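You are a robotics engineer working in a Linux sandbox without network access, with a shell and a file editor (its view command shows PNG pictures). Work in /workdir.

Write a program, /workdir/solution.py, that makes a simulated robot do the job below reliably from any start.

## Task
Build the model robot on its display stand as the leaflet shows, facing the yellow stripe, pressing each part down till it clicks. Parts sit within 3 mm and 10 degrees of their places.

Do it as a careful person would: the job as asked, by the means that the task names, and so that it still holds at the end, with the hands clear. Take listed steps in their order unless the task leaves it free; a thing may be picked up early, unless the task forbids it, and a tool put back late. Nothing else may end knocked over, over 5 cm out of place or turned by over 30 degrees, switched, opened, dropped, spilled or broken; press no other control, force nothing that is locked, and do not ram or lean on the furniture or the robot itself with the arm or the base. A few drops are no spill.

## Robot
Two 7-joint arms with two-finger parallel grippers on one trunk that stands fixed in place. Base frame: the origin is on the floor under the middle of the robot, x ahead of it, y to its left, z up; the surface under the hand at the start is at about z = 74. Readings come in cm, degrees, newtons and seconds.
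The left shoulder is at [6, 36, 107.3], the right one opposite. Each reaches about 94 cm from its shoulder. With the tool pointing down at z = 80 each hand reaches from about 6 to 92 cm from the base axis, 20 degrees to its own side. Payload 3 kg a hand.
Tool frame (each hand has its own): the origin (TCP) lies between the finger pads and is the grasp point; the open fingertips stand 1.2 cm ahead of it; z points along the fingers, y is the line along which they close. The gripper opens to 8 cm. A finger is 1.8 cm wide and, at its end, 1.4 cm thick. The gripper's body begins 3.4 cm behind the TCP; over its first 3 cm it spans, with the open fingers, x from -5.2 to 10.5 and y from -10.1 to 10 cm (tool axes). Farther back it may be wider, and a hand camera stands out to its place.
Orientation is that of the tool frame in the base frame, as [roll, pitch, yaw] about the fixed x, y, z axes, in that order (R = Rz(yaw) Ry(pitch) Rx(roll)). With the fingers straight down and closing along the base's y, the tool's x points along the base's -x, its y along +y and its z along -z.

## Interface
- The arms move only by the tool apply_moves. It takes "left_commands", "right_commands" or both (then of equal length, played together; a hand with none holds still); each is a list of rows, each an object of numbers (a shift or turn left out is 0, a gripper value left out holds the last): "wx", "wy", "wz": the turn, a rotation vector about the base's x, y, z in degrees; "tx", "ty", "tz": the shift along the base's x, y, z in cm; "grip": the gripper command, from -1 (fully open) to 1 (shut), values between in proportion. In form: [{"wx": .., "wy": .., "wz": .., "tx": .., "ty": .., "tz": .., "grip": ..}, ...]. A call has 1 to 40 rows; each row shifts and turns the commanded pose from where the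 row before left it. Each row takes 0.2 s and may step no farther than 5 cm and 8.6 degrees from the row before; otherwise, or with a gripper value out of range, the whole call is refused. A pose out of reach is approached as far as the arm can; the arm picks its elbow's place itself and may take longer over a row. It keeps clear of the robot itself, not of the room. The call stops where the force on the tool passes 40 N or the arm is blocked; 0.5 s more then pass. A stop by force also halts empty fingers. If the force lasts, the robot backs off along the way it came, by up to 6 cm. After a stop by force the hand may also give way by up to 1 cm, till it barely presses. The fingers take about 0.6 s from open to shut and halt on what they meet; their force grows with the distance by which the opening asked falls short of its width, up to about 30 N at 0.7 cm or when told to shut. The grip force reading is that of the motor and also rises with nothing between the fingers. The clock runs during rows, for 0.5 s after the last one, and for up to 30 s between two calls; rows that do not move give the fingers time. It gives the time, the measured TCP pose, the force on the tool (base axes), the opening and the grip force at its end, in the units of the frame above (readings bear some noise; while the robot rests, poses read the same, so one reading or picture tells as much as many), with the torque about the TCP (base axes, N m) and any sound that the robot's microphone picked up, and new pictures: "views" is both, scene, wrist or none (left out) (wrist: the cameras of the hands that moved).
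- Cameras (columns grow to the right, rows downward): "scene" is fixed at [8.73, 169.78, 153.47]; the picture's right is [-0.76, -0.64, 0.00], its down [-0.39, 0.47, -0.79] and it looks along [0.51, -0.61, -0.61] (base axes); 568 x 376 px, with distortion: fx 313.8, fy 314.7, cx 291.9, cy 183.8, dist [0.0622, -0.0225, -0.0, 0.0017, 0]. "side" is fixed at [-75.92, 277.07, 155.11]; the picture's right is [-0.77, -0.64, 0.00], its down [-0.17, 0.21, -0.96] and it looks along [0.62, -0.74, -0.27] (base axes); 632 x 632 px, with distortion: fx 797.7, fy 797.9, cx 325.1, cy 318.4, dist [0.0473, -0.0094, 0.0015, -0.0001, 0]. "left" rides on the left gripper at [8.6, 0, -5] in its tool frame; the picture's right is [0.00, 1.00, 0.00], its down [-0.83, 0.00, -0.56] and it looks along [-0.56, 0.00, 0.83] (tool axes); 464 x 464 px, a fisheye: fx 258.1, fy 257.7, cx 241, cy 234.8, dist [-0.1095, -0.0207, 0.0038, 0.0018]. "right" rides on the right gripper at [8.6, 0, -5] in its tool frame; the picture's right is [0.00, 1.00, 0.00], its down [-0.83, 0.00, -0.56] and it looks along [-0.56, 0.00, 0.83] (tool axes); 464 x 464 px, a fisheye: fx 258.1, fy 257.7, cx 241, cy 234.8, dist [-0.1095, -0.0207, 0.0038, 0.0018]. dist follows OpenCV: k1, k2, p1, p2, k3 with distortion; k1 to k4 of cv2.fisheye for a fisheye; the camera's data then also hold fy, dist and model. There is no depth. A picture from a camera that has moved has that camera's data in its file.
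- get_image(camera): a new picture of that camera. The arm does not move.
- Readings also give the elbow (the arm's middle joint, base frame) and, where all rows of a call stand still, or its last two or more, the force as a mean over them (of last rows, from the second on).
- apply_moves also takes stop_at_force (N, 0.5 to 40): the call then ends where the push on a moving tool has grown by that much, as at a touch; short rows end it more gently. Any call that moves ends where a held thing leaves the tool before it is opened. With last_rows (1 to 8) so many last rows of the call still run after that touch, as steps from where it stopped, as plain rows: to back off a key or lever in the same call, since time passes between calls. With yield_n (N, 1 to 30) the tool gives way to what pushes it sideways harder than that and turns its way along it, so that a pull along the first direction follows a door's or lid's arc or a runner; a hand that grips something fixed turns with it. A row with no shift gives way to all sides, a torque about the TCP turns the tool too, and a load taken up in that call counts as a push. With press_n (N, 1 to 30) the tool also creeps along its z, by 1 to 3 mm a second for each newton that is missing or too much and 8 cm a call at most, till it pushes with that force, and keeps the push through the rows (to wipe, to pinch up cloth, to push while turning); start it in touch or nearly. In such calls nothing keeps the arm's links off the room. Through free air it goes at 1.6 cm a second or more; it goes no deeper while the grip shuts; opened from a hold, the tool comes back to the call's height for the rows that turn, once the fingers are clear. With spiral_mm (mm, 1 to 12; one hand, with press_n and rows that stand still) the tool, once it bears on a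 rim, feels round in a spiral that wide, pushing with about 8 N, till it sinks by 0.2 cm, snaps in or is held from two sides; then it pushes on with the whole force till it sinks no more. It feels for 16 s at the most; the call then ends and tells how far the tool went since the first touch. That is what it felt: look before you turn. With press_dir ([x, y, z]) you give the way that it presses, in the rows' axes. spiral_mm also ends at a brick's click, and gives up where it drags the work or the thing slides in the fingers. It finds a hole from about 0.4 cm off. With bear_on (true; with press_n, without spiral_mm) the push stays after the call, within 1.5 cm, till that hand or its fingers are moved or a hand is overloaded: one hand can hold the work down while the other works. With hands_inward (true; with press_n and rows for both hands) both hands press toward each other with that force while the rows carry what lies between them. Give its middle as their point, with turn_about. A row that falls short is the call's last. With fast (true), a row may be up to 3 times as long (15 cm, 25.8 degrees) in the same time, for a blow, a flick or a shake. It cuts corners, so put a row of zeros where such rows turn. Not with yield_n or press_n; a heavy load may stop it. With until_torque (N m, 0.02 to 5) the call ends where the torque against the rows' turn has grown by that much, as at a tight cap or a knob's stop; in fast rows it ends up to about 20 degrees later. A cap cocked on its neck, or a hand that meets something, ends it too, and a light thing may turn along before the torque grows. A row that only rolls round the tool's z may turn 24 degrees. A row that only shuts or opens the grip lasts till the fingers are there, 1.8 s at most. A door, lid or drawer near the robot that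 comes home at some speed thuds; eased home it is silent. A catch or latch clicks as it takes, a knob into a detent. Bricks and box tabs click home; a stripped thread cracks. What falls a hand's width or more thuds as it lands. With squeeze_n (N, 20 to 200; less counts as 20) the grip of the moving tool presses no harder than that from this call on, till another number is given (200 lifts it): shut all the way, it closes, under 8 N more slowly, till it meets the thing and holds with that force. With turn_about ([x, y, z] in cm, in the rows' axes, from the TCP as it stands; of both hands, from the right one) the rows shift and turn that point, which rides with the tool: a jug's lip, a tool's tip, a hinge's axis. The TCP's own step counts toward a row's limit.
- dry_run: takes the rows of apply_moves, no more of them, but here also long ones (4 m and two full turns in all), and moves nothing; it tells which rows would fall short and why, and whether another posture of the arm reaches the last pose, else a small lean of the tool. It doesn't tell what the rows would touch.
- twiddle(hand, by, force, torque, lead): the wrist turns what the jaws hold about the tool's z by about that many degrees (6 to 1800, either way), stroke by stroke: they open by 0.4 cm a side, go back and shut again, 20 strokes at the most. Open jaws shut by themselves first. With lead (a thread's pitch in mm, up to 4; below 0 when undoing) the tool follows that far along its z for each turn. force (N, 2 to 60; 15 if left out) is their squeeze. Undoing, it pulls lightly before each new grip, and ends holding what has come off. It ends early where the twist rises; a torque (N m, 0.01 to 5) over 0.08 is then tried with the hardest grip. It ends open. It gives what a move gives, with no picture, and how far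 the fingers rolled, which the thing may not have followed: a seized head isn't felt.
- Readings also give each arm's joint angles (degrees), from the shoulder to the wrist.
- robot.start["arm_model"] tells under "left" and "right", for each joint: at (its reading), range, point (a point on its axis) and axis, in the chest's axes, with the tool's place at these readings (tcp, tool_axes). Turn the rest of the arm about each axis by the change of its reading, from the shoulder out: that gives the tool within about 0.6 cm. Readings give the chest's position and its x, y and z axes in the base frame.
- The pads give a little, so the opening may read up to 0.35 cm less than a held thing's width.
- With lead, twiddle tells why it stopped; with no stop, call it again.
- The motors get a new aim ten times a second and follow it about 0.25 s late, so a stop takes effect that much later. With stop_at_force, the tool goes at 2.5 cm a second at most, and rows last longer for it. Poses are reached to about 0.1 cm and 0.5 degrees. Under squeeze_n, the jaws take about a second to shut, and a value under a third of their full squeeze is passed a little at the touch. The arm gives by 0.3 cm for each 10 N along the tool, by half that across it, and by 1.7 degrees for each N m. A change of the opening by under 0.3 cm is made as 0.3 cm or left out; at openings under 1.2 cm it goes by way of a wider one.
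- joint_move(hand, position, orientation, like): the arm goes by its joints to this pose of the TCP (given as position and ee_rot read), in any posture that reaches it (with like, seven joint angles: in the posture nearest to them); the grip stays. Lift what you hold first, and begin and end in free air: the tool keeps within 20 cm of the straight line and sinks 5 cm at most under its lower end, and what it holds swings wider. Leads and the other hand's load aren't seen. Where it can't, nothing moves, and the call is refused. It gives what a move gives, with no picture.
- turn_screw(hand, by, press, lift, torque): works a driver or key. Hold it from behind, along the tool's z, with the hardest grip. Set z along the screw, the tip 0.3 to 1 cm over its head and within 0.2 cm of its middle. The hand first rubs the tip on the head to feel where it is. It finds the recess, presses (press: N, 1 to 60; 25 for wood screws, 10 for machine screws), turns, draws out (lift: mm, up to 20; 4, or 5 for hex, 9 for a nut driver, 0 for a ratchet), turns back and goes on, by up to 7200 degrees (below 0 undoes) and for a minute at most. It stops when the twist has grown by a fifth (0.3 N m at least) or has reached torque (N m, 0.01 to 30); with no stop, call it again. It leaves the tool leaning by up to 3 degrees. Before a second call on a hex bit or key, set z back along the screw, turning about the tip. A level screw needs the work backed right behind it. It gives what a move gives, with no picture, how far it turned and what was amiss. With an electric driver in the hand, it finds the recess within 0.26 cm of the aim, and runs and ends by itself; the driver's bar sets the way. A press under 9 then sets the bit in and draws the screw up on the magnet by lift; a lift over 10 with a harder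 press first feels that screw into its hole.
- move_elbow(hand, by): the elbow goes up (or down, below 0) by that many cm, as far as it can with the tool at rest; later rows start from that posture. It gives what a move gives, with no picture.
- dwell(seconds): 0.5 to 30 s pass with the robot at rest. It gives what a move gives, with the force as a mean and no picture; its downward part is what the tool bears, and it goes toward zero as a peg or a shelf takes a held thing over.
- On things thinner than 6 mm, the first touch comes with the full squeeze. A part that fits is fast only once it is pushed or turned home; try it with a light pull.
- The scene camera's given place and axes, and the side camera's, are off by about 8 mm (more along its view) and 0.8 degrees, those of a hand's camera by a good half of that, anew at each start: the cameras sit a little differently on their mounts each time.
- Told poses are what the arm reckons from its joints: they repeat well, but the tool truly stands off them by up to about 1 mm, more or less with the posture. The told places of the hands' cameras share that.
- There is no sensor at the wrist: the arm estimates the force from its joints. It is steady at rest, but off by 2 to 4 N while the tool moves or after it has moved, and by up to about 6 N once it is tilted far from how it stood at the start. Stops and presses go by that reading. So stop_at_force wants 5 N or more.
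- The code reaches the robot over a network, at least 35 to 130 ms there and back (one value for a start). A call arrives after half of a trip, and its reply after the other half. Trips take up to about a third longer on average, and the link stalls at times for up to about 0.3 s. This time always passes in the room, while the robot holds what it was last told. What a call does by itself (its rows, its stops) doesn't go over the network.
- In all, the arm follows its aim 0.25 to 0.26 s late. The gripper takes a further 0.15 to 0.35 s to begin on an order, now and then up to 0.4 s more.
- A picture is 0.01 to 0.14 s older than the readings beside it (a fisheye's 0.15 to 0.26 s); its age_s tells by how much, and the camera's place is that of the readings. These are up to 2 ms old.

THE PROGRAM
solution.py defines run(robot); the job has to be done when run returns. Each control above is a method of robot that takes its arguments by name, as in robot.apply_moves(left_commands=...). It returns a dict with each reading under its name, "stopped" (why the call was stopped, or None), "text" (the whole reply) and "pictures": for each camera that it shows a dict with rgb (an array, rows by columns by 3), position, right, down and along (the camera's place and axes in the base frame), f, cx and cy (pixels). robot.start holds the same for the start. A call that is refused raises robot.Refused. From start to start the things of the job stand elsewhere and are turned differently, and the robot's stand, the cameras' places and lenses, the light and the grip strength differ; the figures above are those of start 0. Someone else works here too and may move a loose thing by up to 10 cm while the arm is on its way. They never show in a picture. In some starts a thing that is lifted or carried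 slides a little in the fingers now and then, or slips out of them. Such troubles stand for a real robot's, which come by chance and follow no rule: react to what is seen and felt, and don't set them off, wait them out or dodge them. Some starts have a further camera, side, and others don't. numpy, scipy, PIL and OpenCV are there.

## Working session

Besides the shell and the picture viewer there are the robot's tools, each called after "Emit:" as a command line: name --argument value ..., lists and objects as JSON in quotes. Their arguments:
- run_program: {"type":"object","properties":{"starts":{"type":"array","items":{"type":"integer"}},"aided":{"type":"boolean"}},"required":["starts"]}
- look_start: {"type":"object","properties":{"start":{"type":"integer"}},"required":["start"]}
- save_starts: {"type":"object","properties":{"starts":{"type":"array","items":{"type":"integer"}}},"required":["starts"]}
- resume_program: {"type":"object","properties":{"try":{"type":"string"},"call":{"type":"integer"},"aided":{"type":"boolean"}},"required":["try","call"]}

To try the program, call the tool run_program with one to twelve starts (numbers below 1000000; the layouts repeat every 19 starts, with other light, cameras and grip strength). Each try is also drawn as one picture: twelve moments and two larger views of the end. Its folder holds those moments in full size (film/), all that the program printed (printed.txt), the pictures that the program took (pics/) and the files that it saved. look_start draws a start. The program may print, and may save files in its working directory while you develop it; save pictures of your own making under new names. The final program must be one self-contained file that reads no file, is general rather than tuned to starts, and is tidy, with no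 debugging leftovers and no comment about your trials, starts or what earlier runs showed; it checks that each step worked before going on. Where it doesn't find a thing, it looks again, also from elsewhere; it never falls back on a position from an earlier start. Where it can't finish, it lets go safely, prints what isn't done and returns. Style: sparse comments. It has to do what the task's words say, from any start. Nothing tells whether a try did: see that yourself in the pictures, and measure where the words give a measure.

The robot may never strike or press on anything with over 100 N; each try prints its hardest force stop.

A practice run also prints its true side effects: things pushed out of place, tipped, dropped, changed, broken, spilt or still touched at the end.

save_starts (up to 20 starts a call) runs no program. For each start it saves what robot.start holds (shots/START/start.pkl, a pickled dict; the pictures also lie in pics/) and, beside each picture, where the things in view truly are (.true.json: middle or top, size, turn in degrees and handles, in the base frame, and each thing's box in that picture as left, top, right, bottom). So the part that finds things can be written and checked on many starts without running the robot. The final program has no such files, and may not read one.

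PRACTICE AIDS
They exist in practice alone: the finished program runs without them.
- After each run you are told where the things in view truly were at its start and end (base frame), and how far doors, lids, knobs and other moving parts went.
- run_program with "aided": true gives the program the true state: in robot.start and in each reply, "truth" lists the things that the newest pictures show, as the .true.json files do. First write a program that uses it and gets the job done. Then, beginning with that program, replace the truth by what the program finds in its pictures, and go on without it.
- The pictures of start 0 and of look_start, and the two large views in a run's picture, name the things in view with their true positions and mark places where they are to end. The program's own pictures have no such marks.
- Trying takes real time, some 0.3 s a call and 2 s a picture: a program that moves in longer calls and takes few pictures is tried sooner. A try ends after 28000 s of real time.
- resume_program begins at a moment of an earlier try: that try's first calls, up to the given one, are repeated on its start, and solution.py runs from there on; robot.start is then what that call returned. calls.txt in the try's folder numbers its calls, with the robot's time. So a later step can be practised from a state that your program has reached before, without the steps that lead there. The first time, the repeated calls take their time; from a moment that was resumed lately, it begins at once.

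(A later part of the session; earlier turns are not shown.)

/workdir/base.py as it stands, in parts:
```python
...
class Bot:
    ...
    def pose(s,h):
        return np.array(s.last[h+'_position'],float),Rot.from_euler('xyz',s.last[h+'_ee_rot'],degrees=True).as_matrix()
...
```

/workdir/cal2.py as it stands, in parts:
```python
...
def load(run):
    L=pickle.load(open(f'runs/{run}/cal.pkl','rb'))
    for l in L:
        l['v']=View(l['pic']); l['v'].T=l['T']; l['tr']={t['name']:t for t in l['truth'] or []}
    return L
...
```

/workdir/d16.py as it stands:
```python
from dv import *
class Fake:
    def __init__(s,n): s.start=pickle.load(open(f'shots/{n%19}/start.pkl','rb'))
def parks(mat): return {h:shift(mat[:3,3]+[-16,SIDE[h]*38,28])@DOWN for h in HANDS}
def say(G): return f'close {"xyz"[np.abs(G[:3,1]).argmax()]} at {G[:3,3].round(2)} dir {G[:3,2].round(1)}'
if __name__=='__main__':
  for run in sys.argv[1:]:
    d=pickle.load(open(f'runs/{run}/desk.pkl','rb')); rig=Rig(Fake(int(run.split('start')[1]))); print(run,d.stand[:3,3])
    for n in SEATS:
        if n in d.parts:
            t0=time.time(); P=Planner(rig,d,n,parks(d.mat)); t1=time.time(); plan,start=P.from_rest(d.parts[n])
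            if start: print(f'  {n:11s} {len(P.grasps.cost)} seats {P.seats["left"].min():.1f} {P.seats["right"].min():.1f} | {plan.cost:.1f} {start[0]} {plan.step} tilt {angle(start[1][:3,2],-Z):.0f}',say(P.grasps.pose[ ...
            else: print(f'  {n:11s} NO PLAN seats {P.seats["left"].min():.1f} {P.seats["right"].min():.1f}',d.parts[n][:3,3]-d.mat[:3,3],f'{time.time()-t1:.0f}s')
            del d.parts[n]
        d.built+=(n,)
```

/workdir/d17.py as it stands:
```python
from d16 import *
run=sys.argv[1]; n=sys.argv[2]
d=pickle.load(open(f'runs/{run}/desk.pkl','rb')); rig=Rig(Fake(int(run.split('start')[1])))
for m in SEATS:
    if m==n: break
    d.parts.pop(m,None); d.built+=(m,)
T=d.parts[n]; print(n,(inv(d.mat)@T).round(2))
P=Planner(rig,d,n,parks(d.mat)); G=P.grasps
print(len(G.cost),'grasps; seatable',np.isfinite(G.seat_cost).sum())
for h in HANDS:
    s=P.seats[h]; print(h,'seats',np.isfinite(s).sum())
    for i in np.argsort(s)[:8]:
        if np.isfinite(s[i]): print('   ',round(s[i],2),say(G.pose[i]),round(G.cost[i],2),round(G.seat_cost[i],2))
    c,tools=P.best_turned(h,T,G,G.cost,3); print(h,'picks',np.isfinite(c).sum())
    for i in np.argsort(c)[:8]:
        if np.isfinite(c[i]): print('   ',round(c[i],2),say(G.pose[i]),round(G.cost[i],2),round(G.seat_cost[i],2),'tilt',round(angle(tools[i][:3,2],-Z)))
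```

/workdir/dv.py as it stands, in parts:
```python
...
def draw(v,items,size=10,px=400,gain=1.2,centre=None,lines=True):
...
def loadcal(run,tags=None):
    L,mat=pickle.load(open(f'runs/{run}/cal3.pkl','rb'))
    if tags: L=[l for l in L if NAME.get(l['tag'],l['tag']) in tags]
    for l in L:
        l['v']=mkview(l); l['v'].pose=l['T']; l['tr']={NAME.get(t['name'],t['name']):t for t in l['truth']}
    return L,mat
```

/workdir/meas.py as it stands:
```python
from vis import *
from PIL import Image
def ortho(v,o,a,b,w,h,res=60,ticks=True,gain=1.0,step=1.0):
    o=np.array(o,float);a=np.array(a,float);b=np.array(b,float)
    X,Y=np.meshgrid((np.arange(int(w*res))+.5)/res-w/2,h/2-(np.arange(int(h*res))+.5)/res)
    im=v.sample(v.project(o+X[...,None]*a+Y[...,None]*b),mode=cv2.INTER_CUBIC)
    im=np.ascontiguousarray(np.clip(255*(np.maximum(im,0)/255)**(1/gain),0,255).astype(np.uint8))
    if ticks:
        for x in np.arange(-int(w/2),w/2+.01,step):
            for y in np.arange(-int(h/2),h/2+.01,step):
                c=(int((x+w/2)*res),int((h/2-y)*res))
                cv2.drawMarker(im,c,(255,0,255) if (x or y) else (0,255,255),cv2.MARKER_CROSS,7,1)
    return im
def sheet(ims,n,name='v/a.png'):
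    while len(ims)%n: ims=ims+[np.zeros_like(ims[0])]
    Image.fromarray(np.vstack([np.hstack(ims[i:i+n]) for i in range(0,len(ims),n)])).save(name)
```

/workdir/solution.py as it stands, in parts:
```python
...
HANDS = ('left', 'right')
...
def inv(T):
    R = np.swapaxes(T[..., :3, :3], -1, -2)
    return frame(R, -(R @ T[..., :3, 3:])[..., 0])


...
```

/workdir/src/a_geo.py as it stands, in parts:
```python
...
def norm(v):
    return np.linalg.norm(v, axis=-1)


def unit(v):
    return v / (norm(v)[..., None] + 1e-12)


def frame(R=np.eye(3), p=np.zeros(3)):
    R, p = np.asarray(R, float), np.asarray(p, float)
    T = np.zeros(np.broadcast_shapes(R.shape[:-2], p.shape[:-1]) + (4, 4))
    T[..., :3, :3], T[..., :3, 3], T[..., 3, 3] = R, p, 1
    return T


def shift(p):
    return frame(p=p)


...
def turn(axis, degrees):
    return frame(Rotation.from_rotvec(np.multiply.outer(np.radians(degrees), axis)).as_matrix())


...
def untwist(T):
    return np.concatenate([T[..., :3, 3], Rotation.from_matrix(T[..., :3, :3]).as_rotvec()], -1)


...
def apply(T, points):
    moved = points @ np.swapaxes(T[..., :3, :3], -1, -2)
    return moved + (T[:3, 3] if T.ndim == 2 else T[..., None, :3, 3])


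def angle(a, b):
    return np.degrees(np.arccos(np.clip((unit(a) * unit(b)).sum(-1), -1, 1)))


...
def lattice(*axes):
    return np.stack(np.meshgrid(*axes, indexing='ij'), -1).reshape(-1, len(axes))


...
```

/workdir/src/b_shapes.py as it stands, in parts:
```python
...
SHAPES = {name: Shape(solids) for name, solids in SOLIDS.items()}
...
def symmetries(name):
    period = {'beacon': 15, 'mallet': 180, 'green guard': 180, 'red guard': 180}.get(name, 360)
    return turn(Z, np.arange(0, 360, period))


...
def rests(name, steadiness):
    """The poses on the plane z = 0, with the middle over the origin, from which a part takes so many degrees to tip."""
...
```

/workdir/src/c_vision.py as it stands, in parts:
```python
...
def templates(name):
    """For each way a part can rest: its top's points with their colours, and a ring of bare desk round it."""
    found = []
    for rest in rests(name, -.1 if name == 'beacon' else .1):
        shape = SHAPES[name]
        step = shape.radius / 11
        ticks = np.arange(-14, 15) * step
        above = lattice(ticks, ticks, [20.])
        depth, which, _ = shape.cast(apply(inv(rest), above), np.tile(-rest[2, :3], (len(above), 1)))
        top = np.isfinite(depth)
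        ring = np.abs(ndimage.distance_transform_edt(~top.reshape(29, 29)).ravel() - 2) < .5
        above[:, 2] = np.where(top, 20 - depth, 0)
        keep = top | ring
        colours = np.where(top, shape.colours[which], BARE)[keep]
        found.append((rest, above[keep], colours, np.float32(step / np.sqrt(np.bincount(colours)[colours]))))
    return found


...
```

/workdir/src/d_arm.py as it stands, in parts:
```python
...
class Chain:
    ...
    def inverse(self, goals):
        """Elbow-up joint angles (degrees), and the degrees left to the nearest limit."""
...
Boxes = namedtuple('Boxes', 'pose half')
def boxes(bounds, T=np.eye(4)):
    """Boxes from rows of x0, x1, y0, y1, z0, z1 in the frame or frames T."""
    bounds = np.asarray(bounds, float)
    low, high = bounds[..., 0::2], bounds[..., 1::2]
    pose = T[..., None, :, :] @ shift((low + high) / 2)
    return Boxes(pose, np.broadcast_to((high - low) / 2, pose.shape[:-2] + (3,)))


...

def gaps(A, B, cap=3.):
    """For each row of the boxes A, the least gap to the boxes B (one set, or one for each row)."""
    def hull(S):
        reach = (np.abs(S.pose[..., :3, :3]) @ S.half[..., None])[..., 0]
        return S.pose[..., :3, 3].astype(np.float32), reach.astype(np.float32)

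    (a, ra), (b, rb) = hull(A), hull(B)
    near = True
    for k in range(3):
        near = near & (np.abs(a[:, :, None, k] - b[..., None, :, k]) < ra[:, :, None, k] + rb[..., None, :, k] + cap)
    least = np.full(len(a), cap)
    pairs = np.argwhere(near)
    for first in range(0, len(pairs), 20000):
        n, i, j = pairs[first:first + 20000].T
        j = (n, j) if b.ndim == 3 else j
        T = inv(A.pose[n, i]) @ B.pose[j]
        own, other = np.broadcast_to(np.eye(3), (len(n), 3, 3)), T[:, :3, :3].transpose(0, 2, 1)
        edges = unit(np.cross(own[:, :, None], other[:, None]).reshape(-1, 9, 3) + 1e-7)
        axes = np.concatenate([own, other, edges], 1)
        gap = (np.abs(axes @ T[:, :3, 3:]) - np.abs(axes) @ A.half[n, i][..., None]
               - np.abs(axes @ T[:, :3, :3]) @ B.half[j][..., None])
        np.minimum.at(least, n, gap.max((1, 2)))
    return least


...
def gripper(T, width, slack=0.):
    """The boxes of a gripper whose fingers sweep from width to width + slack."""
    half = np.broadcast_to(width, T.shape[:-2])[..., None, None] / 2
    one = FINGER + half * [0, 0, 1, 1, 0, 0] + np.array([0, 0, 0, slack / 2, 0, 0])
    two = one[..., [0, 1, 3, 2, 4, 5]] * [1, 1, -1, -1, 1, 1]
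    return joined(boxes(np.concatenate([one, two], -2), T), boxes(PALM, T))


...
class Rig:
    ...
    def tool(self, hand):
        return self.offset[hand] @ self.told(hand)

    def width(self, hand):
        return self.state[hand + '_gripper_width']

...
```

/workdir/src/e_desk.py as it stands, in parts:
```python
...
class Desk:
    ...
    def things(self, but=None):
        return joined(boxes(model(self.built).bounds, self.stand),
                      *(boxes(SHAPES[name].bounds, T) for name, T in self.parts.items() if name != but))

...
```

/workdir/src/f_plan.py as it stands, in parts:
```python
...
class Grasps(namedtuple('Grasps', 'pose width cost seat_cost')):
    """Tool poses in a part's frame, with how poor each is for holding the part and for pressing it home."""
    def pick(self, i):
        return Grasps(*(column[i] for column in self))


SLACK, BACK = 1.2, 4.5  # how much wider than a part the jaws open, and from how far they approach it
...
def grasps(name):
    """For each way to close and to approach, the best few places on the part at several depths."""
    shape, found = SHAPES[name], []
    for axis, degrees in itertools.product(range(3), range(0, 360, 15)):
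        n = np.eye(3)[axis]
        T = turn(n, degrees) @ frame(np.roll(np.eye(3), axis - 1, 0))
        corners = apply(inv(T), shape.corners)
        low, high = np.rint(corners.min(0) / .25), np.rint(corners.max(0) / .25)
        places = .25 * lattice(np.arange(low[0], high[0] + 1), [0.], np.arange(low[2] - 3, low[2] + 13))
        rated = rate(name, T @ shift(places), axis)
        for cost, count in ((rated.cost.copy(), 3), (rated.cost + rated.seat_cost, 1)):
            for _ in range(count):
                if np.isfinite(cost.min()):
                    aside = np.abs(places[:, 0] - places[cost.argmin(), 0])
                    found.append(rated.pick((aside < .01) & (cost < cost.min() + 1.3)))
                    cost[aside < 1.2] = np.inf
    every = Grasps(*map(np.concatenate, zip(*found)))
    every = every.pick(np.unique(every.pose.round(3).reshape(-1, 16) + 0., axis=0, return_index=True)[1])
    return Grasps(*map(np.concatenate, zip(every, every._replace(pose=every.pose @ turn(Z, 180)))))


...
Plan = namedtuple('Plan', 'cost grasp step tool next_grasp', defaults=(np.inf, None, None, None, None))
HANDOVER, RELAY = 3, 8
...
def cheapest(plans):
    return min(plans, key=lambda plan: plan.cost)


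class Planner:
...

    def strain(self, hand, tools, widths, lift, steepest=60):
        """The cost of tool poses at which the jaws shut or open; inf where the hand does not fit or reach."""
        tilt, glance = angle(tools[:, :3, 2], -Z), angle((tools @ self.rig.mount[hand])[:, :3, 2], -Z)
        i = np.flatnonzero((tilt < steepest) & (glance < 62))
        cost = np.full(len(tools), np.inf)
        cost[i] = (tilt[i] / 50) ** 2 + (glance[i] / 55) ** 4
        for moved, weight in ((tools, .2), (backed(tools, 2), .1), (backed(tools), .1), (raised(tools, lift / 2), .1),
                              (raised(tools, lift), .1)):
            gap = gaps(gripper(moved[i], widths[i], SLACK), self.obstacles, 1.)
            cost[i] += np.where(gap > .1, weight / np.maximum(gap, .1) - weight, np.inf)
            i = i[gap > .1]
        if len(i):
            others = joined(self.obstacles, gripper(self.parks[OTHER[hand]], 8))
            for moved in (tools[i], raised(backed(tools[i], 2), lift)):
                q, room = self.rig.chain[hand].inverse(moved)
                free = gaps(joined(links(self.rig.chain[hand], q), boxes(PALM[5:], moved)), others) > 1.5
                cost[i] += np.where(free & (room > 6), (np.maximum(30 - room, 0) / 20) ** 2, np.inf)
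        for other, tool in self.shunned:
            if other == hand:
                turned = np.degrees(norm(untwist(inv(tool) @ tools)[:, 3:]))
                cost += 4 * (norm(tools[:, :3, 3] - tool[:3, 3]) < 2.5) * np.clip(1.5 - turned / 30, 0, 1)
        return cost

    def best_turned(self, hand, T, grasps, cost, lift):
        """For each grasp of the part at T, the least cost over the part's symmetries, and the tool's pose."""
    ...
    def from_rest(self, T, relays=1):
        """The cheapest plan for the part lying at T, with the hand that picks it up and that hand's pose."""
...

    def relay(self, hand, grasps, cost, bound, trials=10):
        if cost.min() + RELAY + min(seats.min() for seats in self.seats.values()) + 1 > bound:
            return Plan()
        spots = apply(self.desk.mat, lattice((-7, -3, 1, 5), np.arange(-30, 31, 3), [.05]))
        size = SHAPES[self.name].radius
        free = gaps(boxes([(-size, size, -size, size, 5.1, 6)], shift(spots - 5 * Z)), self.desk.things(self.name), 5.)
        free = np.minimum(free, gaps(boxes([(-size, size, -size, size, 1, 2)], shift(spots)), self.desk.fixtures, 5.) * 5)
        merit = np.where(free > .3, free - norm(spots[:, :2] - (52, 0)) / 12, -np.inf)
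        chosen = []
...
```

```bash
cd /workdir; export OMP_NUM_THREADS=1 OPENBLAS_NUM_THREADS=1; python3 - <<'EOF'
s=open('src/c_vision.py').read()
s=s.replace("rests(name, -.1 if name == 'beacon' else .1)","rests(name, -5 if name == 'beacon' else 4)")
open('src/c_vision.py','w').write(s)
s=open('src/f_plan.py').read()
a=s.index("    def relay(self")
s=s[:a]+'''    def layings(self, hand, grasps, cost):
        """The best ways to lay the part on the plane z = 0; a steady part may be let go leaning."""
        turned = symmetries(self.name)
        i = np.tile(np.flatnonzero(np.isfinite(cost)), len(turned))
        for steadiness, lean in ((10, 0), (30, 18)):
            for rest in rests(self.name, steadiness):
                tools = rest @ np.repeat(turned, len(i) // len(turned), 0) @ grasps.pose[i]
                along = tools[:, :3, 2]
                spin = unit(np.cross(along, -Z)) * np.radians(np.minimum(lean, angle(along, -Z)))[:, None]
                tools = frame(Rotation.from_rotvec(spin).as_matrix()) @ tools
                foot = apply(tools @ inv(grasps.pose[i]), SHAPES[self.name].corners)[..., 2].min(1)
                drop = np.maximum(foot - bottom(gripper(tools, grasps.width[i], SLACK)) + .15, 0)
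                tools[:, 2, 3] += drop - foot
                total = np.where(drop < .4, cost[i] + 5 * drop + lean / 10, np.inf)
                ranked = total + self.slant(hand, tools)
                if np.isfinite(ranked.min()):
                    yield rest, i[ranked.argmin()], tools[ranked.argmin()], total[ranked.argmin()]

    def free_spots(self):
        spots = apply(self.desk.mat, lattice((-7, -3, 1, 5), np.arange(-30, 31, 3), [.05]))
        size = SHAPES[self.name].radius
        column = boxes([(-size, size, -size, size, .2, 3)], shift(spots))
        merit = np.minimum(gaps(column, self.desk.things(self.name), 6.), 30 * gaps(column, self.desk.fixtures, .2))
        merit = np.where(merit > .5, merit - norm(spots[:, :2] - (52, 0)) / 12, -np.inf)
        for _ in range(3):
            if np.isfinite(merit.max()):
                spot = spots[merit.argmax()]
                merit[norm(spots - spot) < 10] = -np.inf
                yield spot

    def relay(self, hand, grasps, cost, bound, trials=8):
        least = RELAY + min(seats.min() for seats in self.seats.values()) + 1.5
        if cost.min() + least >= bound:
            return Plan()
        places = [shift(spot) @ turn(Z, yaw) for spot in self.free_spots() for yaw in range(0, 360, 30)]
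        options = [(T @ rest, i, T @ tool, total) for rest, i, tool, total in self.layings(hand, grasps, cost)
                   for T in places]
        if not options:
            return Plan()
        lying, i, tools, total = map(np.array, zip(*options))
        total += self.strain(hand, tools, grasps.width[i], 3)
        promise = 6 * (1 - lying[:, 2, 2]) + 2 * lying[:, 0, 2]  # upright, or else with its top toward the robot
        best, hope = Plan(bound), total + promise / 2
        for _ in range(trials):
            k = np.where(total + least < best.cost, hope, np.inf).argmin()
            if hope[k] == np.inf or total[k] + least >= best.cost:
                break
            after = min(self.from_rest(lying[k], 0)[0].cost, 3 * RELAY + promise[k])
            best = cheapest([best, Plan(total[k] + RELAY + after, i[k], 'lay', tools[k])])
            turned = np.degrees(norm(untwist(inv(lying[k]) @ lying)[:, 3:]))
            hope += np.where(norm(lying[:, :3, 3] - lying[k, :3, 3]) < 8, 4, 1.5) * np.clip(1.2 - turned / 70, 0, 1)
            hope[k] = np.inf
        return best if best.step else Plan()
'''
s=s.replace('''    def strain(self, hand, tools, widths, lift, steepest=60):
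        """The cost of tool poses at which the jaws shut or open; inf where the hand does not fit or reach."""
        tilt, glance = angle(tools[:, :3, 2], -Z), angle((tools @ self.rig.mount[hand])[:, :3, 2], -Z)
        i = np.flatnonzero((tilt < steepest) & (glance < 62))
        cost = np.full(len(tools), np.inf)
        cost[i] = (tilt[i] / 50) ** 2 + (glance[i] / 55) ** 4
''','''    def slant(self, hand, tools):
        """The cost of a tool that leans, and of a camera that does not look down on the mat."""
        tilt, glance = angle(tools[:, :3, 2], -Z), angle((tools @ self.rig.mount[hand])[:, :3, 2], -Z)
        return np.where((tilt < 62) & (glance < 66), (tilt / 50) ** 2 + (glance / 55) ** 4, np.inf)

    def strain(self, hand, tools, widths, lift):
        """The cost of tool poses at which the jaws shut or open; inf where the hand does not fit or reach."""
        cost = self.slant(hand, tools)
        i = np.flatnonzero(np.isfinite(cost))
''')
s=s.replace("((rated.cost.copy(), 3), (rated.cost + rated.seat_cost, 1))","((rated.cost.copy(), 5), (rated.cost + rated.seat_cost, 1))")
s=s.replace("""                    cost[aside < 1.2] = np.inf
""","""                    cost[(aside < .01) | (aside < 1.2) & (np.abs(rated.width - rated.width[cost.argmin()]) < .3)] = np.inf
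""")
s=s.replace('''    every = every.pick(np.unique(every.pose.round(3).reshape(-1, 16) + 0., axis=0, return_index=True)[1])
    return Grasps(*map(np.concatenate, zip(every, every._replace(pose=every.pose @ turn(Z, 180)))))
''','''    every = Grasps(*map(np.concatenate, zip(every, every._replace(pose=every.pose @ turn(Z, 180)))))
    keys = (symmetries(name)[:, None] @ every.pose).reshape(-1, len(every.pose), 16) @ np.sqrt(np.arange(16) + 2.1)
    return every.pick(np.unique(keys.min(0).round(4), return_index=True)[1])
''')
open('src/f_plan.py','w').write(s)
s=open('src/d_arm.py').read()
s=s.replace('''def gaps(A, B, cap=3.):
    """For each row of the boxes A, the least gap to the boxes B (one set, or one for each row)."""
    def hull(S):
        reach = (np.abs(S.pose[..., :3, :3]) @ S.half[..., None])[..., 0]
        return S.pose[..., :3, 3].astype(np.float32), reach.astype(np.float32)

''','''def hull(S):
    """Middles and half sizes of upright boxes round the boxes S."""
    return np.float32(S.pose[..., :3, 3]), np.float32(np.abs(S.pose[..., :3, :3]) @ S.half[..., None])[..., 0]


def bottom(S):
    return np.subtract(*hull(S))[..., 2].min(-1)


def gaps(A, B, cap=3.):
    """For each row of the boxes A, the least gap to the boxes B (one set, or one for each row)."""
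''')
open('src/d_arm.py','w').write(s)
s=open('d16.py').read()
s=s.replace("'>'+say(plan.next_grasp.pose) if plan.next_grasp else ''","'>'+say(plan.next_grasp.pose) if plan.next_grasp else ('up %.2f'%(plan.tool@inv(P.grasps.pose[plan.grasp]))[2,2] if plan.step=='lay' else '')")
open('d16.py','w').write(s)
EOF
(python3 d16.py 011_start19 011_start21 010_start22 011_start23 > /tmp/a.txt 2>&1 &  python3 d16.py 011_start24 011_start25 011_start26 011_start27 > /tmp/b.txt 2>&1; wait); cat /tmp/a.txt /tmp/b.txt | sed 's/  */ /g'
```

```text
011_start19 [67. 0. 76.2]
 green leg 3744 seats 1.9 1.9 | 9.7 right seat tilt 31 close y at [0.5 0.1 6.64] dir [-0.9 0. -0.5] 1s 0s
 red leg 3740 seats 2.0 1.9 | 7.5 left pass tilt 15 close y at [ 0.6 -0.62 0.68] dir [-1. 0. -0.3] >close y at [-0.13 -0.17 4.36] dir [ 0.3 0. -1. ] 1s 1s
 waist 4734 seats 1.5 1.5 | 1.8 left seat tilt 0 close x at [0. 0. 2.] dir [ 0. -0. -1.] 1s 0s
 chest 3297 seats 1.6 1.6 | 1.9 left seat tilt 15 close y at [ 0.12 -0.2 3.33] dir [-0.3 0. -1. ] 1s 0s
 backpack 4365 seats 3.1 3.1 | 9.3 left pass tilt 1 close x at [0. 1.25 0.75] dir [ 0. -1. 0.] >close x at [0. 0. 3.5] dir [ 0. -0. -1.] 0s 1s
 green arm 4198 seats 3.6 3.7 | 8.6 right seat tilt 2 close y at [0.55 0. 2.05] dir [-0.9 0. -0.5] 1s 0s
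 red arm 4225 seats 3.9 3.9 | 11.1 left pass tilt 15 close z at [-0.53 -2.96 -3.66] dir [-1. 0.3 0. ] >close y at [-0.45 0. 1.69] dir [ 0.3 0. -1. ] 1s 1s
 head 4208 seats 1.8 1.8 | 2.6 right seat tilt 19 close x at [0. 0.03 2.06] dir [ 0. -0.3 -1. ] 0s 0s
 beacon 288 seats 2.3 2.3 | 40.7 right lay tilt 8 close z at [-0.75 0. 0.99] dir [1. 0. 0.] up -0.03 0s 1s
 green guard 2190 seats 1.4 1.4 | 4.0 right seat tilt 14 close y at [-0.21 0. 1.76] dir [ 0.3 0. -1. ] 0s 0s
 red guard 2190 seats 1.4 1.4 | 3.3 left seat tilt 17 close y at [0.28 0. 2. ] dir [-0.3 0. -1. ] 0s 0s
 shield 4429 seats 2.9 2.9 | 11.0 right pass tilt 0 close x at [0. 0.5 0.5] dir [ 0. -1. 0.] >close y at [-0. -1.3 3.25] dir [ 0. 0. -1.] 0s 1s
 mallet 2057 seats 2.0 2.0 | 19.1 right lay tilt 1 close z at [-1. 0. 2.79] dir [1. 0. 0.] up 0.02 1s 7s
011_start21 [72. 0. 76.2]
 green leg 3744 seats 1.9 1.9 | 8.4 right pass tilt 17 close y at [ 0.6 -0.62 0.68] dir [-1. 0. -0.3] >close y at [-0. -0.17 4.5 ] dir [ 0. 0. -1.] 0s 1s
 red leg 3740 seats 2.0 2.0 | 8.0 left pass tilt 0 close y at [ 0.5 -0.62 0.75] dir [-1. 0. -0.] >close y at [-0. -0.17 4.5 ] dir [ 0. 0. -1.] 0s 0s
 waist 4734 seats 1.5 1.5 | 1.8 left seat tilt 0 close x at [0. 0. 2.] dir [ 0. -0. -1.] 0s 0s
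 chest 3297 seats 1.6 1.6 | 1.8 left seat tilt 0 close y at [-0. -0.2 3.5] dir [ 0. 0. -1.] 0s 0s
 backpack 4365 seats 3.1 3.1 | 9.2 left pass tilt 2 close x at [0. 1.25 2. ] dir [ 0. -1. 0.] >close x at [0. 0.25 4.75] dir [ 0. -0. -1.] 0s 1s
 green arm 4198 seats 3.6 3.7 | 9.0 right seat tilt 40 close y at [0.66 0. 1.64] dir [-0.5 0. -0.9] 0s 0s
 red arm 4225 seats 3.9 3.9 | 11.6 right pass tilt 2 close z at [-1. -2.25 -3.66] dir [-1. 0. 0.] >close y at [-0.45 0. 1.69] dir [ 0.3 0. -1. ] 0s 1s
 head 4208 seats 1.8 1.8 | 2.0 right seat tilt 1 close x at [0. 0. 2.] dir [ 0. -0. -1.] 0s 0s
 beacon NO PLAN seats 2.3 2.3 [ 14.14 -32.51 0.02] 0s
 green guard NO PLAN seats 1.5 1.4 [ 7.97 -44.24 -0.04] 0s
 red guard 2190 seats 1.4 1.5 | 2.0 left seat tilt 1 close y at [-0. 0. 2.] dir [ 0. 0. -1.] 0s 0s
 shield 4429 seats 2.9 2.9 | 11.0 right pass tilt 1 close x at [0. 0.5 0.5] dir [ 0. -1. 0.] >close y at [-0. -1.3 3.25] dir [ 0. 0. -1.] 0s 1s
 mallet 2057 seats 2.0 2.0 | 10.3 right pass tilt 16 close y at [-1.16 0. 0.47] dir [1. 0. 0.3] >close x at [0. 0. 4.75] dir [ 0. -0. -1.] 0s 2s
010_start22 [ 72. -10. 76.2]
 green leg 3744 seats 2.4 1.9 | 9.6 right seat tilt 31 close y at [ 0.76 -0.17 4.19] dir [-0.9 0. -0.5] 0s 0s
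 red leg 3740 seats 2.5 1.9 | 7.8 left pass tilt 15 close y at [ 0.61 -0.62 0.35] dir [-1. 0. 0.3] >close y at [-0.13 -0.17 4.36] dir [ 0.3 0. -1. ] 0s 1s
 waist 4734 seats 2.0 1.5 | 1.8 right seat tilt 0 close x at [0. 0. 2.] dir [ 0. -0. -1.] 0s 0s
 chest 3297 seats 2.4 1.6 | 3.0 left seat tilt 15 close x at [ 0. -0.02 4.91] dir [ 0. 0.3 -1. ] 0s 0s
 backpack 4365 seats 4.5 3.1 | 9.3 left pass tilt 15 close x at [0. 1.24 1.74] dir [ 0. -1. 0.3] >close x at [0. 0.25 4.75] dir [ 0. -0. -1.] 0s 0s
 green arm 4198 seats 8.4 3.7 | 11.5 right seat tilt 40 close y at [0.78 0. 1.86] dir [-0.5 0. -0.9] 0s 0s
 red arm 4225 seats 4.3 3.9 | 20.1 left lay tilt 15 close z at [ 0.72 -0.19 0.65] dir [-1. 0.3 0. ] up -0.01 0s 13s
 head 4208 seats 2.1 1.8 | 2.0 right seat tilt 0 close x at [0. 0. 2.] dir [ 0. -0. -1.] 0s 0s
 beacon 288 seats inf 2.3 | 19.3 right lay tilt 30 close x at [ 0. -1.05 1.18] dir [ 0. 0.9 -0.5] up 0.95 0s 2s
 green guard 2190 seats inf 1.3 | 2.0 right seat tilt 1 close y at [-0. 0. 2.] dir [ 0. 0. -1.] 0s 0s
 red guard 2190 seats 1.4 1.3 | 2.0 left seat tilt 0 close y at [-0. 0. 1.75] dir [ 0. 0. -1.] 0s 0s
 shield 4429 seats 2.9 2.9 | 11.2 right pass tilt 17 close x at [ 0. 0.85 -0.29] dir [ 0. -1. -0.3] >close x at [0. 0.21 2.13] dir [ 0. 0.3 -1. ] 0s 1s
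 mallet 2057 seats 2.0 2.0 | 20.4 right lay tilt 14 close y at [0.94 0. 5.17] dir [-1. 0. -0.3] up 0.02 0s 7s
011_start23 [72. -5. 76.2]
 green leg 3744 seats 2.3 1.9 | 9.5 right seat tilt 61 close y at [ 1.35 -0.17 3.84] dir [-0.5 0. -0.9] 0s 1s
 red leg 3740 seats 2.0 1.9 | 7.6 left pass tilt 15 close y at [ 0.6 -0.62 0.68] dir [-1. 0. -0.3] >close y at [-0.13 -0.17 4.36] dir [ 0.3 0. -1. ] 0s 0s
 waist 4734 seats 1.5 1.5 | 1.8 left seat tilt 0 close x at [0. 0. 2.] dir [ 0. -0. -1.] 0s 0s
 chest 3297 seats 1.7 1.6 | 1.8 left seat tilt 0 close y at [-0. -0.2 3.5] dir [ 0. 0. -1.] 0s 0s
 backpack 4365 seats 4.5 3.1 | 9.2 left pass tilt 0 close x at [0. 1.25 2. ] dir [ 0. -1. 0.] >close x at [0. 0.25 4.75] dir [ 0. -0. -1.] 0s 1s
 green arm 4198 seats 5.2 3.7 | 12.0 right pass tilt 20 close z at [ 3.25 -2.25 -3.66] dir [-1. 0. 0.] >close y at [-0. 0. 1.5] dir [ 0. 0. -1.] 0s 1s
 red arm 4225 seats 3.9 3.9 | 10.5 left pass tilt 2 close z at [-0.75 -2.25 -3.66] dir [-1. 0. 0.] >close y at [-0.45 0. 1.69] dir [ 0.3 0. -1. ] 0s 1s
 head 4208 seats 1.9 1.8 | 3.1 right seat tilt 1 close y at [-0. -0.05 2.75] dir [ 0. 0. -1.] 0s 0s
 beacon 288 seats 2.6 2.3 | 19.5 right lay tilt 29 close x at [ 0. -1.05 1.18] dir [ 0. 0.9 -0.5] up 0.95 0s 1s
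 green guard 2190 seats 2.5 1.4 | 12.7 right lay tilt 14 close x at [ 0. -0.78 1.86] dir [ 0. 0.5 -0.9] up 1.00 0s 0s
 red guard 2190 seats 1.4 1.4 | 1.9 left seat tilt 1 close y at [-0. 0. 1.75] dir [ 0. 0. -1.] 0s 0s
 shield 4429 seats 2.9 2.9 | 11.0 right pass tilt 0 close x at [0. 0.5 0.5] dir [ 0. -1. 0.] >close y at [-0. -1.3 3.25] dir [ 0. 0. -1.] 0s 1s
 mallet 2057 seats 2.0 2.0 | 8.7 right pass tilt 1 close y at [-1. 0. 0.75] dir [1. 0. 0.] >close x at [ 0. -0.02 4.91] dir [ 0. 0.3 -1. ] 0s 1s
011_start24 [77. 5. 76.2]
 green leg 3744 seats 2.1 2.4 | 9.3 right pass tilt 17 close y at [ 1.56 -0.62 0.94] dir [-1. 0. -0.3] >close y at [-0. -0.17 4.5 ] dir [ 0. 0. -1.] 1s 2s
 red leg 3740 seats 2.0 3.4 | 8.2 right pass tilt 15 close y at [ 0.49 -0.17 3.75] dir [-1. 0. 0.3] >close y at [-0. 0.1 6.75] dir [ 0. 0. -1.] 1s 1s
 waist 4734 seats 1.5 2.0 | 1.8 left seat tilt 1 close x at [0. 0. 2.] dir [ 0. -0. -1.] 1s 0s
 chest 3297 seats 1.6 2.9 | 1.8 left seat tilt 0 close y at [-0. -0.2 3.5] dir [ 0. 0. -1.] 1s 0s
 backpack 4365 seats 4.5 4.5 | 10.3 left pass tilt 15 close x at [0. 1.01 1.05] dir [ 0. -1. -0.3] >close x at [0. 0.04 4.93] dir [ 0. 0.5 -0.9] 0s 0s
 green arm 4198 seats 4.3 4.3 | 11.5 right pass tilt 5 close y at [3.07 0. 1.08] dir [-1. 0. -0.3] >close y at [-0. 0. 1.5] dir [ 0. 0. -1.] 1s 0s
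 red arm 4225 seats 3.9 8.2 | 4.1 left seat tilt 0 close y at [-0. 0. 1.5] dir [ 0. 0. -1.] 1s 0s
 head 4208 seats 1.9 2.1 | 12.3 left lay tilt 29 close y at [ 0.35 -0.05 2.11] dir [-0.5 0. -0.9] up 1.00 0s 1s
 beacon 288 seats 2.5 inf | 43.6 right lay tilt 26 close x at [ 0. -0.88 -0.18] dir [0. 0.7 0.7] up -0.03 0s 5s
 green guard 2190 seats 2.5 2.1 | 14.6 right lay tilt 2 close x at [0. 1.25 1.75] dir [ 0. -0. -1.] up 1.00 0s 0s
 red guard 2190 seats 1.4 inf | 2.0 left seat tilt 0 close y at [-0. 0. 1.75] dir [ 0. 0. -1.] 0s 0s
 shield 4429 seats 2.9 2.9 | 13.2 right pass tilt 44 close x at [ 0. 0.71 -0. ] dir [ 0. -0.7 0.7] >close y at [-0. -1.3 3.25] dir [ 0. 0. -1.] 0s 1s
 mallet 2057 seats 2.0 2.0 | 10.2 right pass tilt 1 close y at [-1. 0. 0.75] dir [1. 0. 0.] >close x at [ 0. -0.02 4.91] dir [ 0. 0.3 -1. ] 1s 1s
011_start25 [ 57. -10. 76.2]
 green leg 3744 seats 1.9 1.9 | 7.9 right pass tilt 13 close y at [ 0.61 -0.62 0.35] dir [-1. 0. 0.3] >close y at [-0. -0.17 4.5 ] dir [ 0. 0. -1.] 0s 1s
 red leg 3740 seats 2.0 1.9 | 7.5 left pass tilt 15 close y at [ 0.6 -0.62 0.68] dir [-1. 0. -0.3] >close y at [-0.13 -0.17 4.36] dir [ 0.3 0. -1. ] 0s 0s
 waist 4734 seats 1.5 1.5 | 1.8 left seat tilt 1 close x at [0. 0. 2.] dir [ 0. -0. -1.] 0s 0s
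 backpack 4365 seats 2.8 2.8 | 9.7 left pass tilt 0 close x at [0. 1.75 2. ] dir [ 0. -1. 0.] >close x at [0. 0.25 4.75] dir [ 0. -0. -1.] 0s 0s
 green arm 4198 seats 3.6 3.7 | 9.1 right seat tilt 10 close y at [0.55 0. 2.05] dir [-0.9 0. -0.5] 0s 0s
 red arm 4225 seats 3.9 3.9 | 10.3 left pass tilt 2 close z at [-0.75 -2.25 -3.66] dir [-1. 0. 0.] >close y at [-0.45 0. 1.69] dir [ 0.3 0. -1. ] 0s 1s
 head 4208 seats 1.8 1.8 | 2.9 right seat tilt 10 close x at [0. 0.03 2.06] dir [ 0. -0.3 -1. ] 0s 0s
 beacon NO PLAN seats 2.3 2.3 [ 13.7 -14.8 -0.03] 0s
 green guard 2190 seats 1.4 1.4 | 2.0 left seat tilt 2 close y at [-0. 0. 2.] dir [ 0. 0. -1.] 0s 0s
 red guard 2190 seats 1.4 1.4 | 2.5 left seat tilt 1 close y at [-0. 0. 1.75] dir [ 0. 0. -1.] 0s 0s
 shield 4429 seats 2.9 2.9 | 11.7 right pass tilt 1 close x at [0. 1. 0.5] dir [ 0. -1. 0.] >close y at [-0. -1.3 3.25] dir [ 0. 0. -1.] 0s 1s
 mallet 2057 seats 2.0 2.0 | 19.4 right lay tilt 14 close y at [-0.94 0. 5.17] dir [ 1. 0. -0.3] up 0.02 0s 7s
011_start26 [57. 0. 76.2]
 green leg 3744 seats 1.9 1.9 | 7.7 left pass tilt 16 close y at [ 0.6 -0.62 0.68] dir [-1. 0. -0.3] >close y at [-0.13 -0.17 4.36] dir [ 0.3 0. -1. ] 0s 0s
 red leg 3740 seats 2.0 1.9 | 7.6 left pass tilt 10 close y at [ 0.6 -0.62 0.68] dir [-1. 0. -0.3] >close y at [-0.13 -0.17 4.36] dir [ 0.3 0. -1. ] 0s 0s
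 waist 4734 seats 1.5 1.5 | 1.8 left seat tilt 1 close x at [0. 0. 2.] dir [ 0. -0. -1.] 0s 0s
 chest 3297 seats 1.6 1.6 | 2.4 left seat tilt 15 close y at [ 0.12 -0.2 3.33] dir [-0.3 0. -1. ] 0s 0s
 backpack 4365 seats 2.8 2.8 | 10.0 left pass tilt 2 close x at [0. 1.75 2. ] dir [ 0. -1. 0.] >close x at [0. 0.25 4.75] dir [ 0. -0. -1.] 0s 0s
 green arm 4198 seats 3.6 3.7 | 8.6 right seat tilt 31 close y at [0.66 0. 1.64] dir [-0.5 0. -0.9] 0s 0s
 red arm 4225 seats 3.9 3.9 | 10.6 left pass tilt 3 close z at [-0.75 -2.25 -3.66] dir [-1. 0. 0.] >close y at [-0.45 0. 1.69] dir [ 0.3 0. -1. ] 0s 1s
 head 4208 seats 1.8 1.8 | 2.4 right seat tilt 15 close x at [ 0. -0.03 2.06] dir [ 0. 0.3 -1. ] 0s 0s
 beacon 288 seats 2.3 2.3 | 40.0 right lay tilt 16 close x at [0. 1.08 0.81] dir [ 0. -1. -0.3] up -0.03 0s 3s
 green guard 2190 seats 1.4 1.4 | 2.0 right seat tilt 1 close y at [-0. 0. 2.] dir [ 0. 0. -1.] 0s 0s
 red guard 2190 seats 1.4 1.4 | 2.0 left seat tilt 1 close y at [-0. 0. 2.] dir [ 0. 0. -1.] 0s 0s
 shield 4429 seats 2.9 2.9 | 20.5 right lay tilt 0 close z at [0. 0.5 0.69] dir [-0. -1. 0.] up 0.00 0s 7s
 mallet 2057 seats 2.0 2.0 | 19.2 right lay tilt 2 close z at [-1. 0. 2.79] dir [1. 0. 0.] up 0.02 0s 16s
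011_start27 [ 57. -10. 76.2]
 green leg 3744 seats 1.9 1.9 | 8.2 right pass tilt 17 close y at [ 0.6 -0.62 0.68] dir [-1. 0. -0.3] >close y at [-0. -0.17 4.5 ] dir [ 0. 0. -1.] 0s 1s
 red leg 3740 seats 2.0 1.9 | 7.5 left pass tilt 15 close y at [ 0.6 -0.62 0.68] dir [-1. 0. -0.3] >close y at [-0.13 -0.17 4.36] dir [ 0.3 0. -1. ] 0s 0s
 waist 4734 seats 1.5 1.5 | 1.8 left seat tilt 20 close x at [0. 0. 2.] dir [ 0. -0. -1.] 0s 0s
 chest 3297 seats 1.6 1.6 | 1.8 left seat tilt 0 close y at [-0. -0.2 3.5] dir [ 0. 0. -1.] 0s 0s
 backpack 4365 seats 2.8 2.8 | 8.9 left pass tilt 15 close x at [0. 1.16 0.47] dir [ 0. -1. 0.3] >close x at [0. 0.42 3.51] dir [ 0. -0.3 -1. ] 0s 0s
 green arm 4198 seats 3.6 3.7 | 9.3 right seat tilt 10 close y at [0.55 0. 2.05] dir [-0.9 0. -0.5] 0s 0s
 red arm 4225 seats 3.9 3.9 | 10.3 left pass tilt 2 close z at [-0.75 -2.25 -3.66] dir [-1. 0. 0.] >close y at [-0.45 0. 1.69] dir [ 0.3 0. -1. ] 0s 1s
 head 4208 seats 1.8 1.8 | 3.1 right seat tilt 1 close y at [-0. -0.05 2.75] dir [ 0. 0. -1.] 0s 0s
 beacon 288 seats 2.3 2.3 | 43.4 right lay tilt 18 close z at [-1. 0. 0.99] dir [1. 0. 0.] up -0.03 0s 1s
 green guard NO PLAN seats 1.3 1.3 [ 3.52 -36.69 0.03] 0s
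 red guard 2190 seats 1.3 1.3 | 3.2 left seat tilt 1 close y at [-0. 0. 1.75] dir [ 0. 0. -1.] 0s 0s
 shield 4429 seats 2.9 2.9 | 11.7 left pass tilt 27 close x at [ 0. 0.85 -0.29] dir [ 0. -1. -0.3] >close x at [0. 0.21 2.13] dir [ 0. 0.3 -1. ] 0s 1s
 mallet 2057 seats 2.0 2.0 | 12.0 right pass tilt 2 close y at [-0.75 0. 2.75] dir [1. 0. 0.] >close x at [0. 0. 5.75] dir [ 0. -0. -1.] 0s 1s
```

```bash
cd /workdir; export OMP_NUM_THREADS=1 OPENBLAS_NUM_THREADS=1; sed -n '/def sheet/,$p' meas.py | head -20; cat > d18.py <<'EOF'
from d16 import *
ims=[]
for run,n in (('011_start21','beacon'),('011_start25','beacon'),('011_start21','green guard'),('011_start27','green guard')):
    d=pickle.load(open(f'runs/{run}/desk.pkl','rb')); L,mat=loadcal(run,[n])
    F=inv(d.mat)@d.fixtures.pose
    print(run,n,(inv(d.mat)@d.parts[n])[:3].round(2).tolist()); 
    for f,h in list(zip(F,d.fixtures.half))[8:]: print('    fixture',f[:3,3],h, apply(f,-h*[1,0,1]))
    for l in L[:2]: ims.append(draw(l['v'],[(SHAPES[n],d.parts[n])],size=16,px=330))
sheet(ims,4)
EOF
python3 d18.py
```

```text
def sheet(ims,n,name='v/a.png'):
    while len(ims)%n: ims=ims+[np.zeros_like(ims[0])]
    Image.fromarray(np.vstack([np.hstack(ims[i:i+n]) for i in range(0,len(ims),n)])).save(name)
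011_start21 beacon [[0.93, -0.22, -0.28, 14.14], [-0.29, 0.01, -0.96, -32.51], [0.21, 0.98, -0.05, 0.02]]
    fixture [ 27.32 -20.3   11.19] [ 3.  26.7 17. ] [ 14.9 -20.3  -0.8]
    fixture [ -6.   -33.     1.15] [1.   1.   1.15] [ -7. -33.   0.]
    fixture [  6.6  -38.8    1.95] [1.   1.   1.95] [  5.6 -38.8   0. ]
011_start25 beacon [[0.95, -0.22, -0.24, 13.7], [-0.23, 0.05, -0.97, -14.8], [0.23, 0.97, -0.0, -0.03]]
    fixture [ 27.32 -20.3   11.19] [ 3.  26.7 17. ] [ 14.9 -20.3  -0.8]
    fixture [ -6.   -33.     1.15] [1.   1.   1.15] [ -7. -33.   0.]
    fixture [  6.6  -38.8    1.95] [1.   1.   1.95] [  5.6 -38.8   0. ]
011_start21 green guard [[0.42, -0.91, -0.02, 7.97], [0.84, 0.39, -0.37, -44.24], [0.34, 0.14, 0.93, -0.04]]
    fixture [ 27.32 -20.3   11.19] [ 3.  26.7 17. ] [ 14.9 -20.3  -0.8]
    fixture [ -6.   -33.     1.15] [1.   1.   1.15] [ -7. -33.   0.]
    fixture [  6.6  -38.8    1.95] [1.   1.   1.95] [  5.6 -38.8   0. ]
011_start27 green guard [[-0.47, 0.88, 0.02, 3.52], [-0.88, -0.47, 0.02, -36.69], [0.03, -0.0, 1.0, 0.03]]
    fixture [ 26.72 -25.1   11.19] [ 3.  23.9 17. ] [ 14.3 -25.1  -0.8]
    fixture [ -6.   -33.     1.15] [1.   1.   1.15] [ -7. -33.   0.]
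    fixture [  6.6  -38.8    1.95] [1.   1.   1.95] [  5.6 -38.8   0. ]
```

View /workdir/v/a.png

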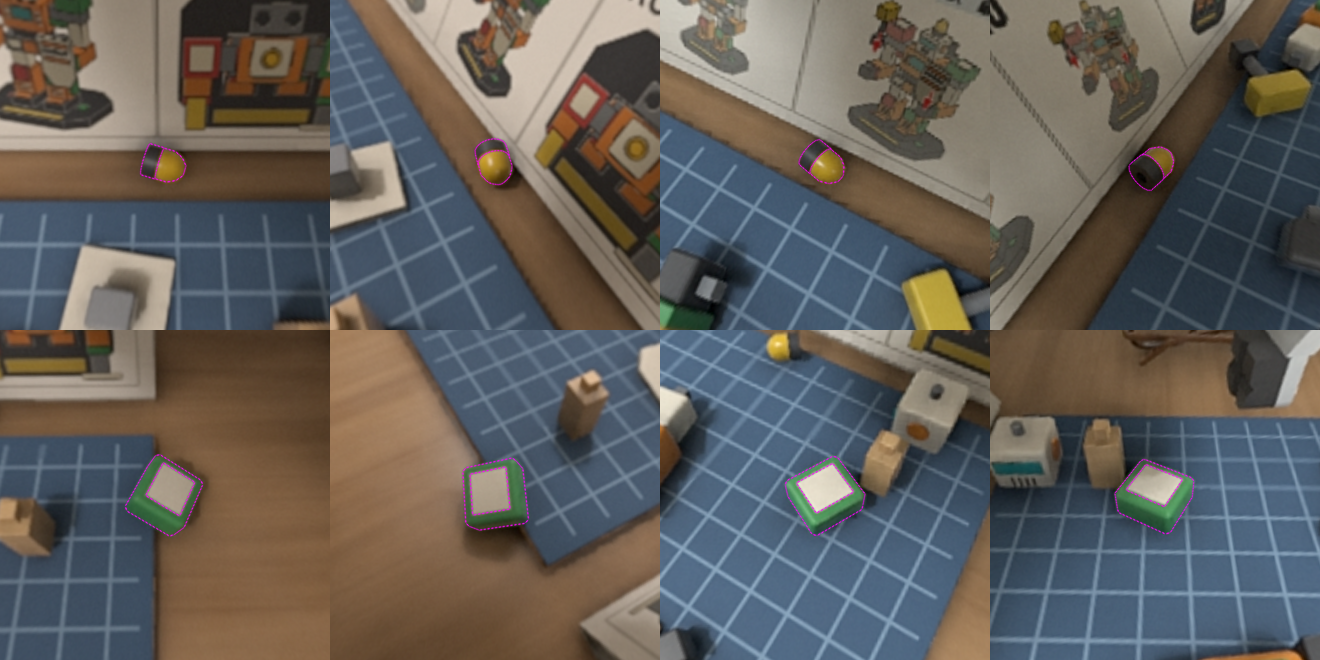

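```bash
cd /workdir; export OMP_NUM_THREADS=1 OPENBLAS_NUM_THREADS=1; cat >> d17.py <<'EOF'
print({m:(inv(d.mat)@U)[:3,3].round(1).tolist() for m,U in d.parts.items()})
tools=(T@symmetries(n)[:,None]@G.pose).reshape(-1,4,4); W=np.tile(G.width,len(symmetries(n)))
for h in HANDS:
    ok=np.isfinite(P.slant(h,tools)); B=P.obstacles
    g=gaps(gripper(tools[ok],W[ok],SLACK),B,1.); room=rig.chain[h].inverse(tools[ok])[1]
    print(h,'slant ok',ok.sum(),'gap ok',(g>.1).sum(),'room ok',(room>6).sum(),'both',((g>.1)&(room>6)).sum())
    if h=='right':
      for k in np.argsort(-g)[:5]:
        each=[gaps(gripper(tools[ok][k][None],W[ok][k][None],SLACK),Boxes(B.pose[j:j+1],B.half[j:j+1]),1.)[0] for j in range(len(B.pose))]
        print('   ',round(g[k],2),round(room[k]),np.argmin(each),say(inv(T)@tools[ok][k]))
EOF
python3 d17.py 011_start21 'green guard' | grep -v '^    [0-9.]* close.*[0-9]$' ; python3 d17.py 011_start27 'green guard' | grep -v '^    [0-9.]* close.*[0-9]$'
```

```text
green guard [[  0.42  -0.91  -0.02   7.97]
 [  0.84   0.39  -0.37 -44.24]
 [  0.34   0.14   0.93  -0.04]
 [  0.     0.     0.     1.  ]]
2190 grasps; seatable 1087
left seats 44
left picks 0
right seats 189
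right picks 0
{'green guard': [8.0, -44.2, -0.0], 'red guard': [7.6, 34.9, 0.0], 'shield': [6.6, -31.4, 1.6], 'mallet': [-7.4, -13.1, 0.7]}
left slant ok 722 gap ok 9 room ok 0 both 0
right slant ok 722 gap ok 9 room ok 578 both 9
    0.84 20 1 close y at [-0.93  0.    2.32] dir [-0.3  0.  -1. ]
    0.6 20 1 close y at [-1.    0.    2.08] dir [-0.3  0.  -1. ]
    0.39 33 8 close y at [1.25 0.   2.25] dir [ 0.  0. -1.]
    0.35 20 1 close y at [-1.06  0.    1.84] dir [-0.3  0.  -1. ]
    0.28 12 1 close x at [-0.   -0.18  2.3 ] dir [-0.  -0.7 -0.7]
green guard [[ -0.47   0.88   0.02   3.52]
 [ -0.88  -0.47   0.02 -36.69]
 [  0.03  -0.     1.     0.03]
 [  0.     0.     0.     1.  ]]
2190 grasps; seatable 1087
left seats 66
left picks 0
right seats 191
right picks 32
{'green guard': [3.5, -36.7, 0.0], 'red guard': [-11.9, 35.5, 0.1], 'shield': [-12.6, -21.9, 1.4], 'mallet': [-5.3, -34.3, 0.7]}
left slant ok 866 gap ok 60 room ok 0 both 0
right slant ok 866 gap ok 60 room ok 727 both 56
    0.98 41 0 close x at [ 0.   -1.25  2.25] dir [ 0.  0. -1.]
    0.98 41 0 close x at [ 0.   -1.25  2.25] dir [ 0. -0. -1.]
    0.97 43 0 close x at [0.   0.   2.25] dir [ 0. -0. -1.]
    0.97 43 0 close x at [0.   0.   2.25] dir [ 0.  0. -1.]
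    0.86 52 0 close x at [-0.   -0.93  2.32] dir [-0.  -0.3 -1. ]
```

```bash
cd /workdir; export OMP_NUM_THREADS=1 OPENBLAS_NUM_THREADS=1; cat >> d17.py <<'EOF'
c,_=P.best_turned('right',T,G,G.cost,3)
print([ (s-d.mat[:3,3]).round(1) for s in P.free_spots()])
for rest,i,tool,total in P.layings('right',G,c): print(rest[2,:3],say(G.pose[i]),tool[:3,3],tool[:3,2],total)
print(P.relay('right',G,c,np.inf)[:3])
EOF
python3 d17.py 011_start27 'green guard' | tail -12
```

```text
{'green guard': [3.5, -36.7, 0.0], 'red guard': [-11.9, 35.5, 0.1], 'shield': [-12.6, -21.9, 1.4], 'mallet': [-5.3, -34.3, 0.7]}
left slant ok 866 gap ok 60 room ok 0 both 0
right slant ok 866 gap ok 60 room ok 727 both 56
    0.98 41 0 close x at [ 0.   -1.25  2.25] dir [ 0.  0. -1.]
    0.98 41 0 close x at [ 0.   -1.25  2.25] dir [ 0. -0. -1.]
    0.97 43 0 close x at [0.   0.   2.25] dir [ 0. -0. -1.]
    0.97 43 0 close x at [0.   0.   2.25] dir [ 0.  0. -1.]
    0.86 52 0 close x at [-0.   -0.93  2.32] dir [-0.  -0.3 -1. ]
[array([-3., 15.,  0.]), array([ 5., 21.,  0.]), array([-3., 27.,  0.])]
[0. 0. 1.] close x at [0.   0.   1.75] dir [ 0. -0. -1.] [-0.   -0.    1.75] [ 0.  0. -1.] 1.5877492133916176
[0. 0. 1.] close x at [0.   0.   1.75] dir [ 0. -0. -1.] [ 0.   -0.    1.75] [-0.  0. -1.] 3.3877492133916176
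(inf, None, None)
```

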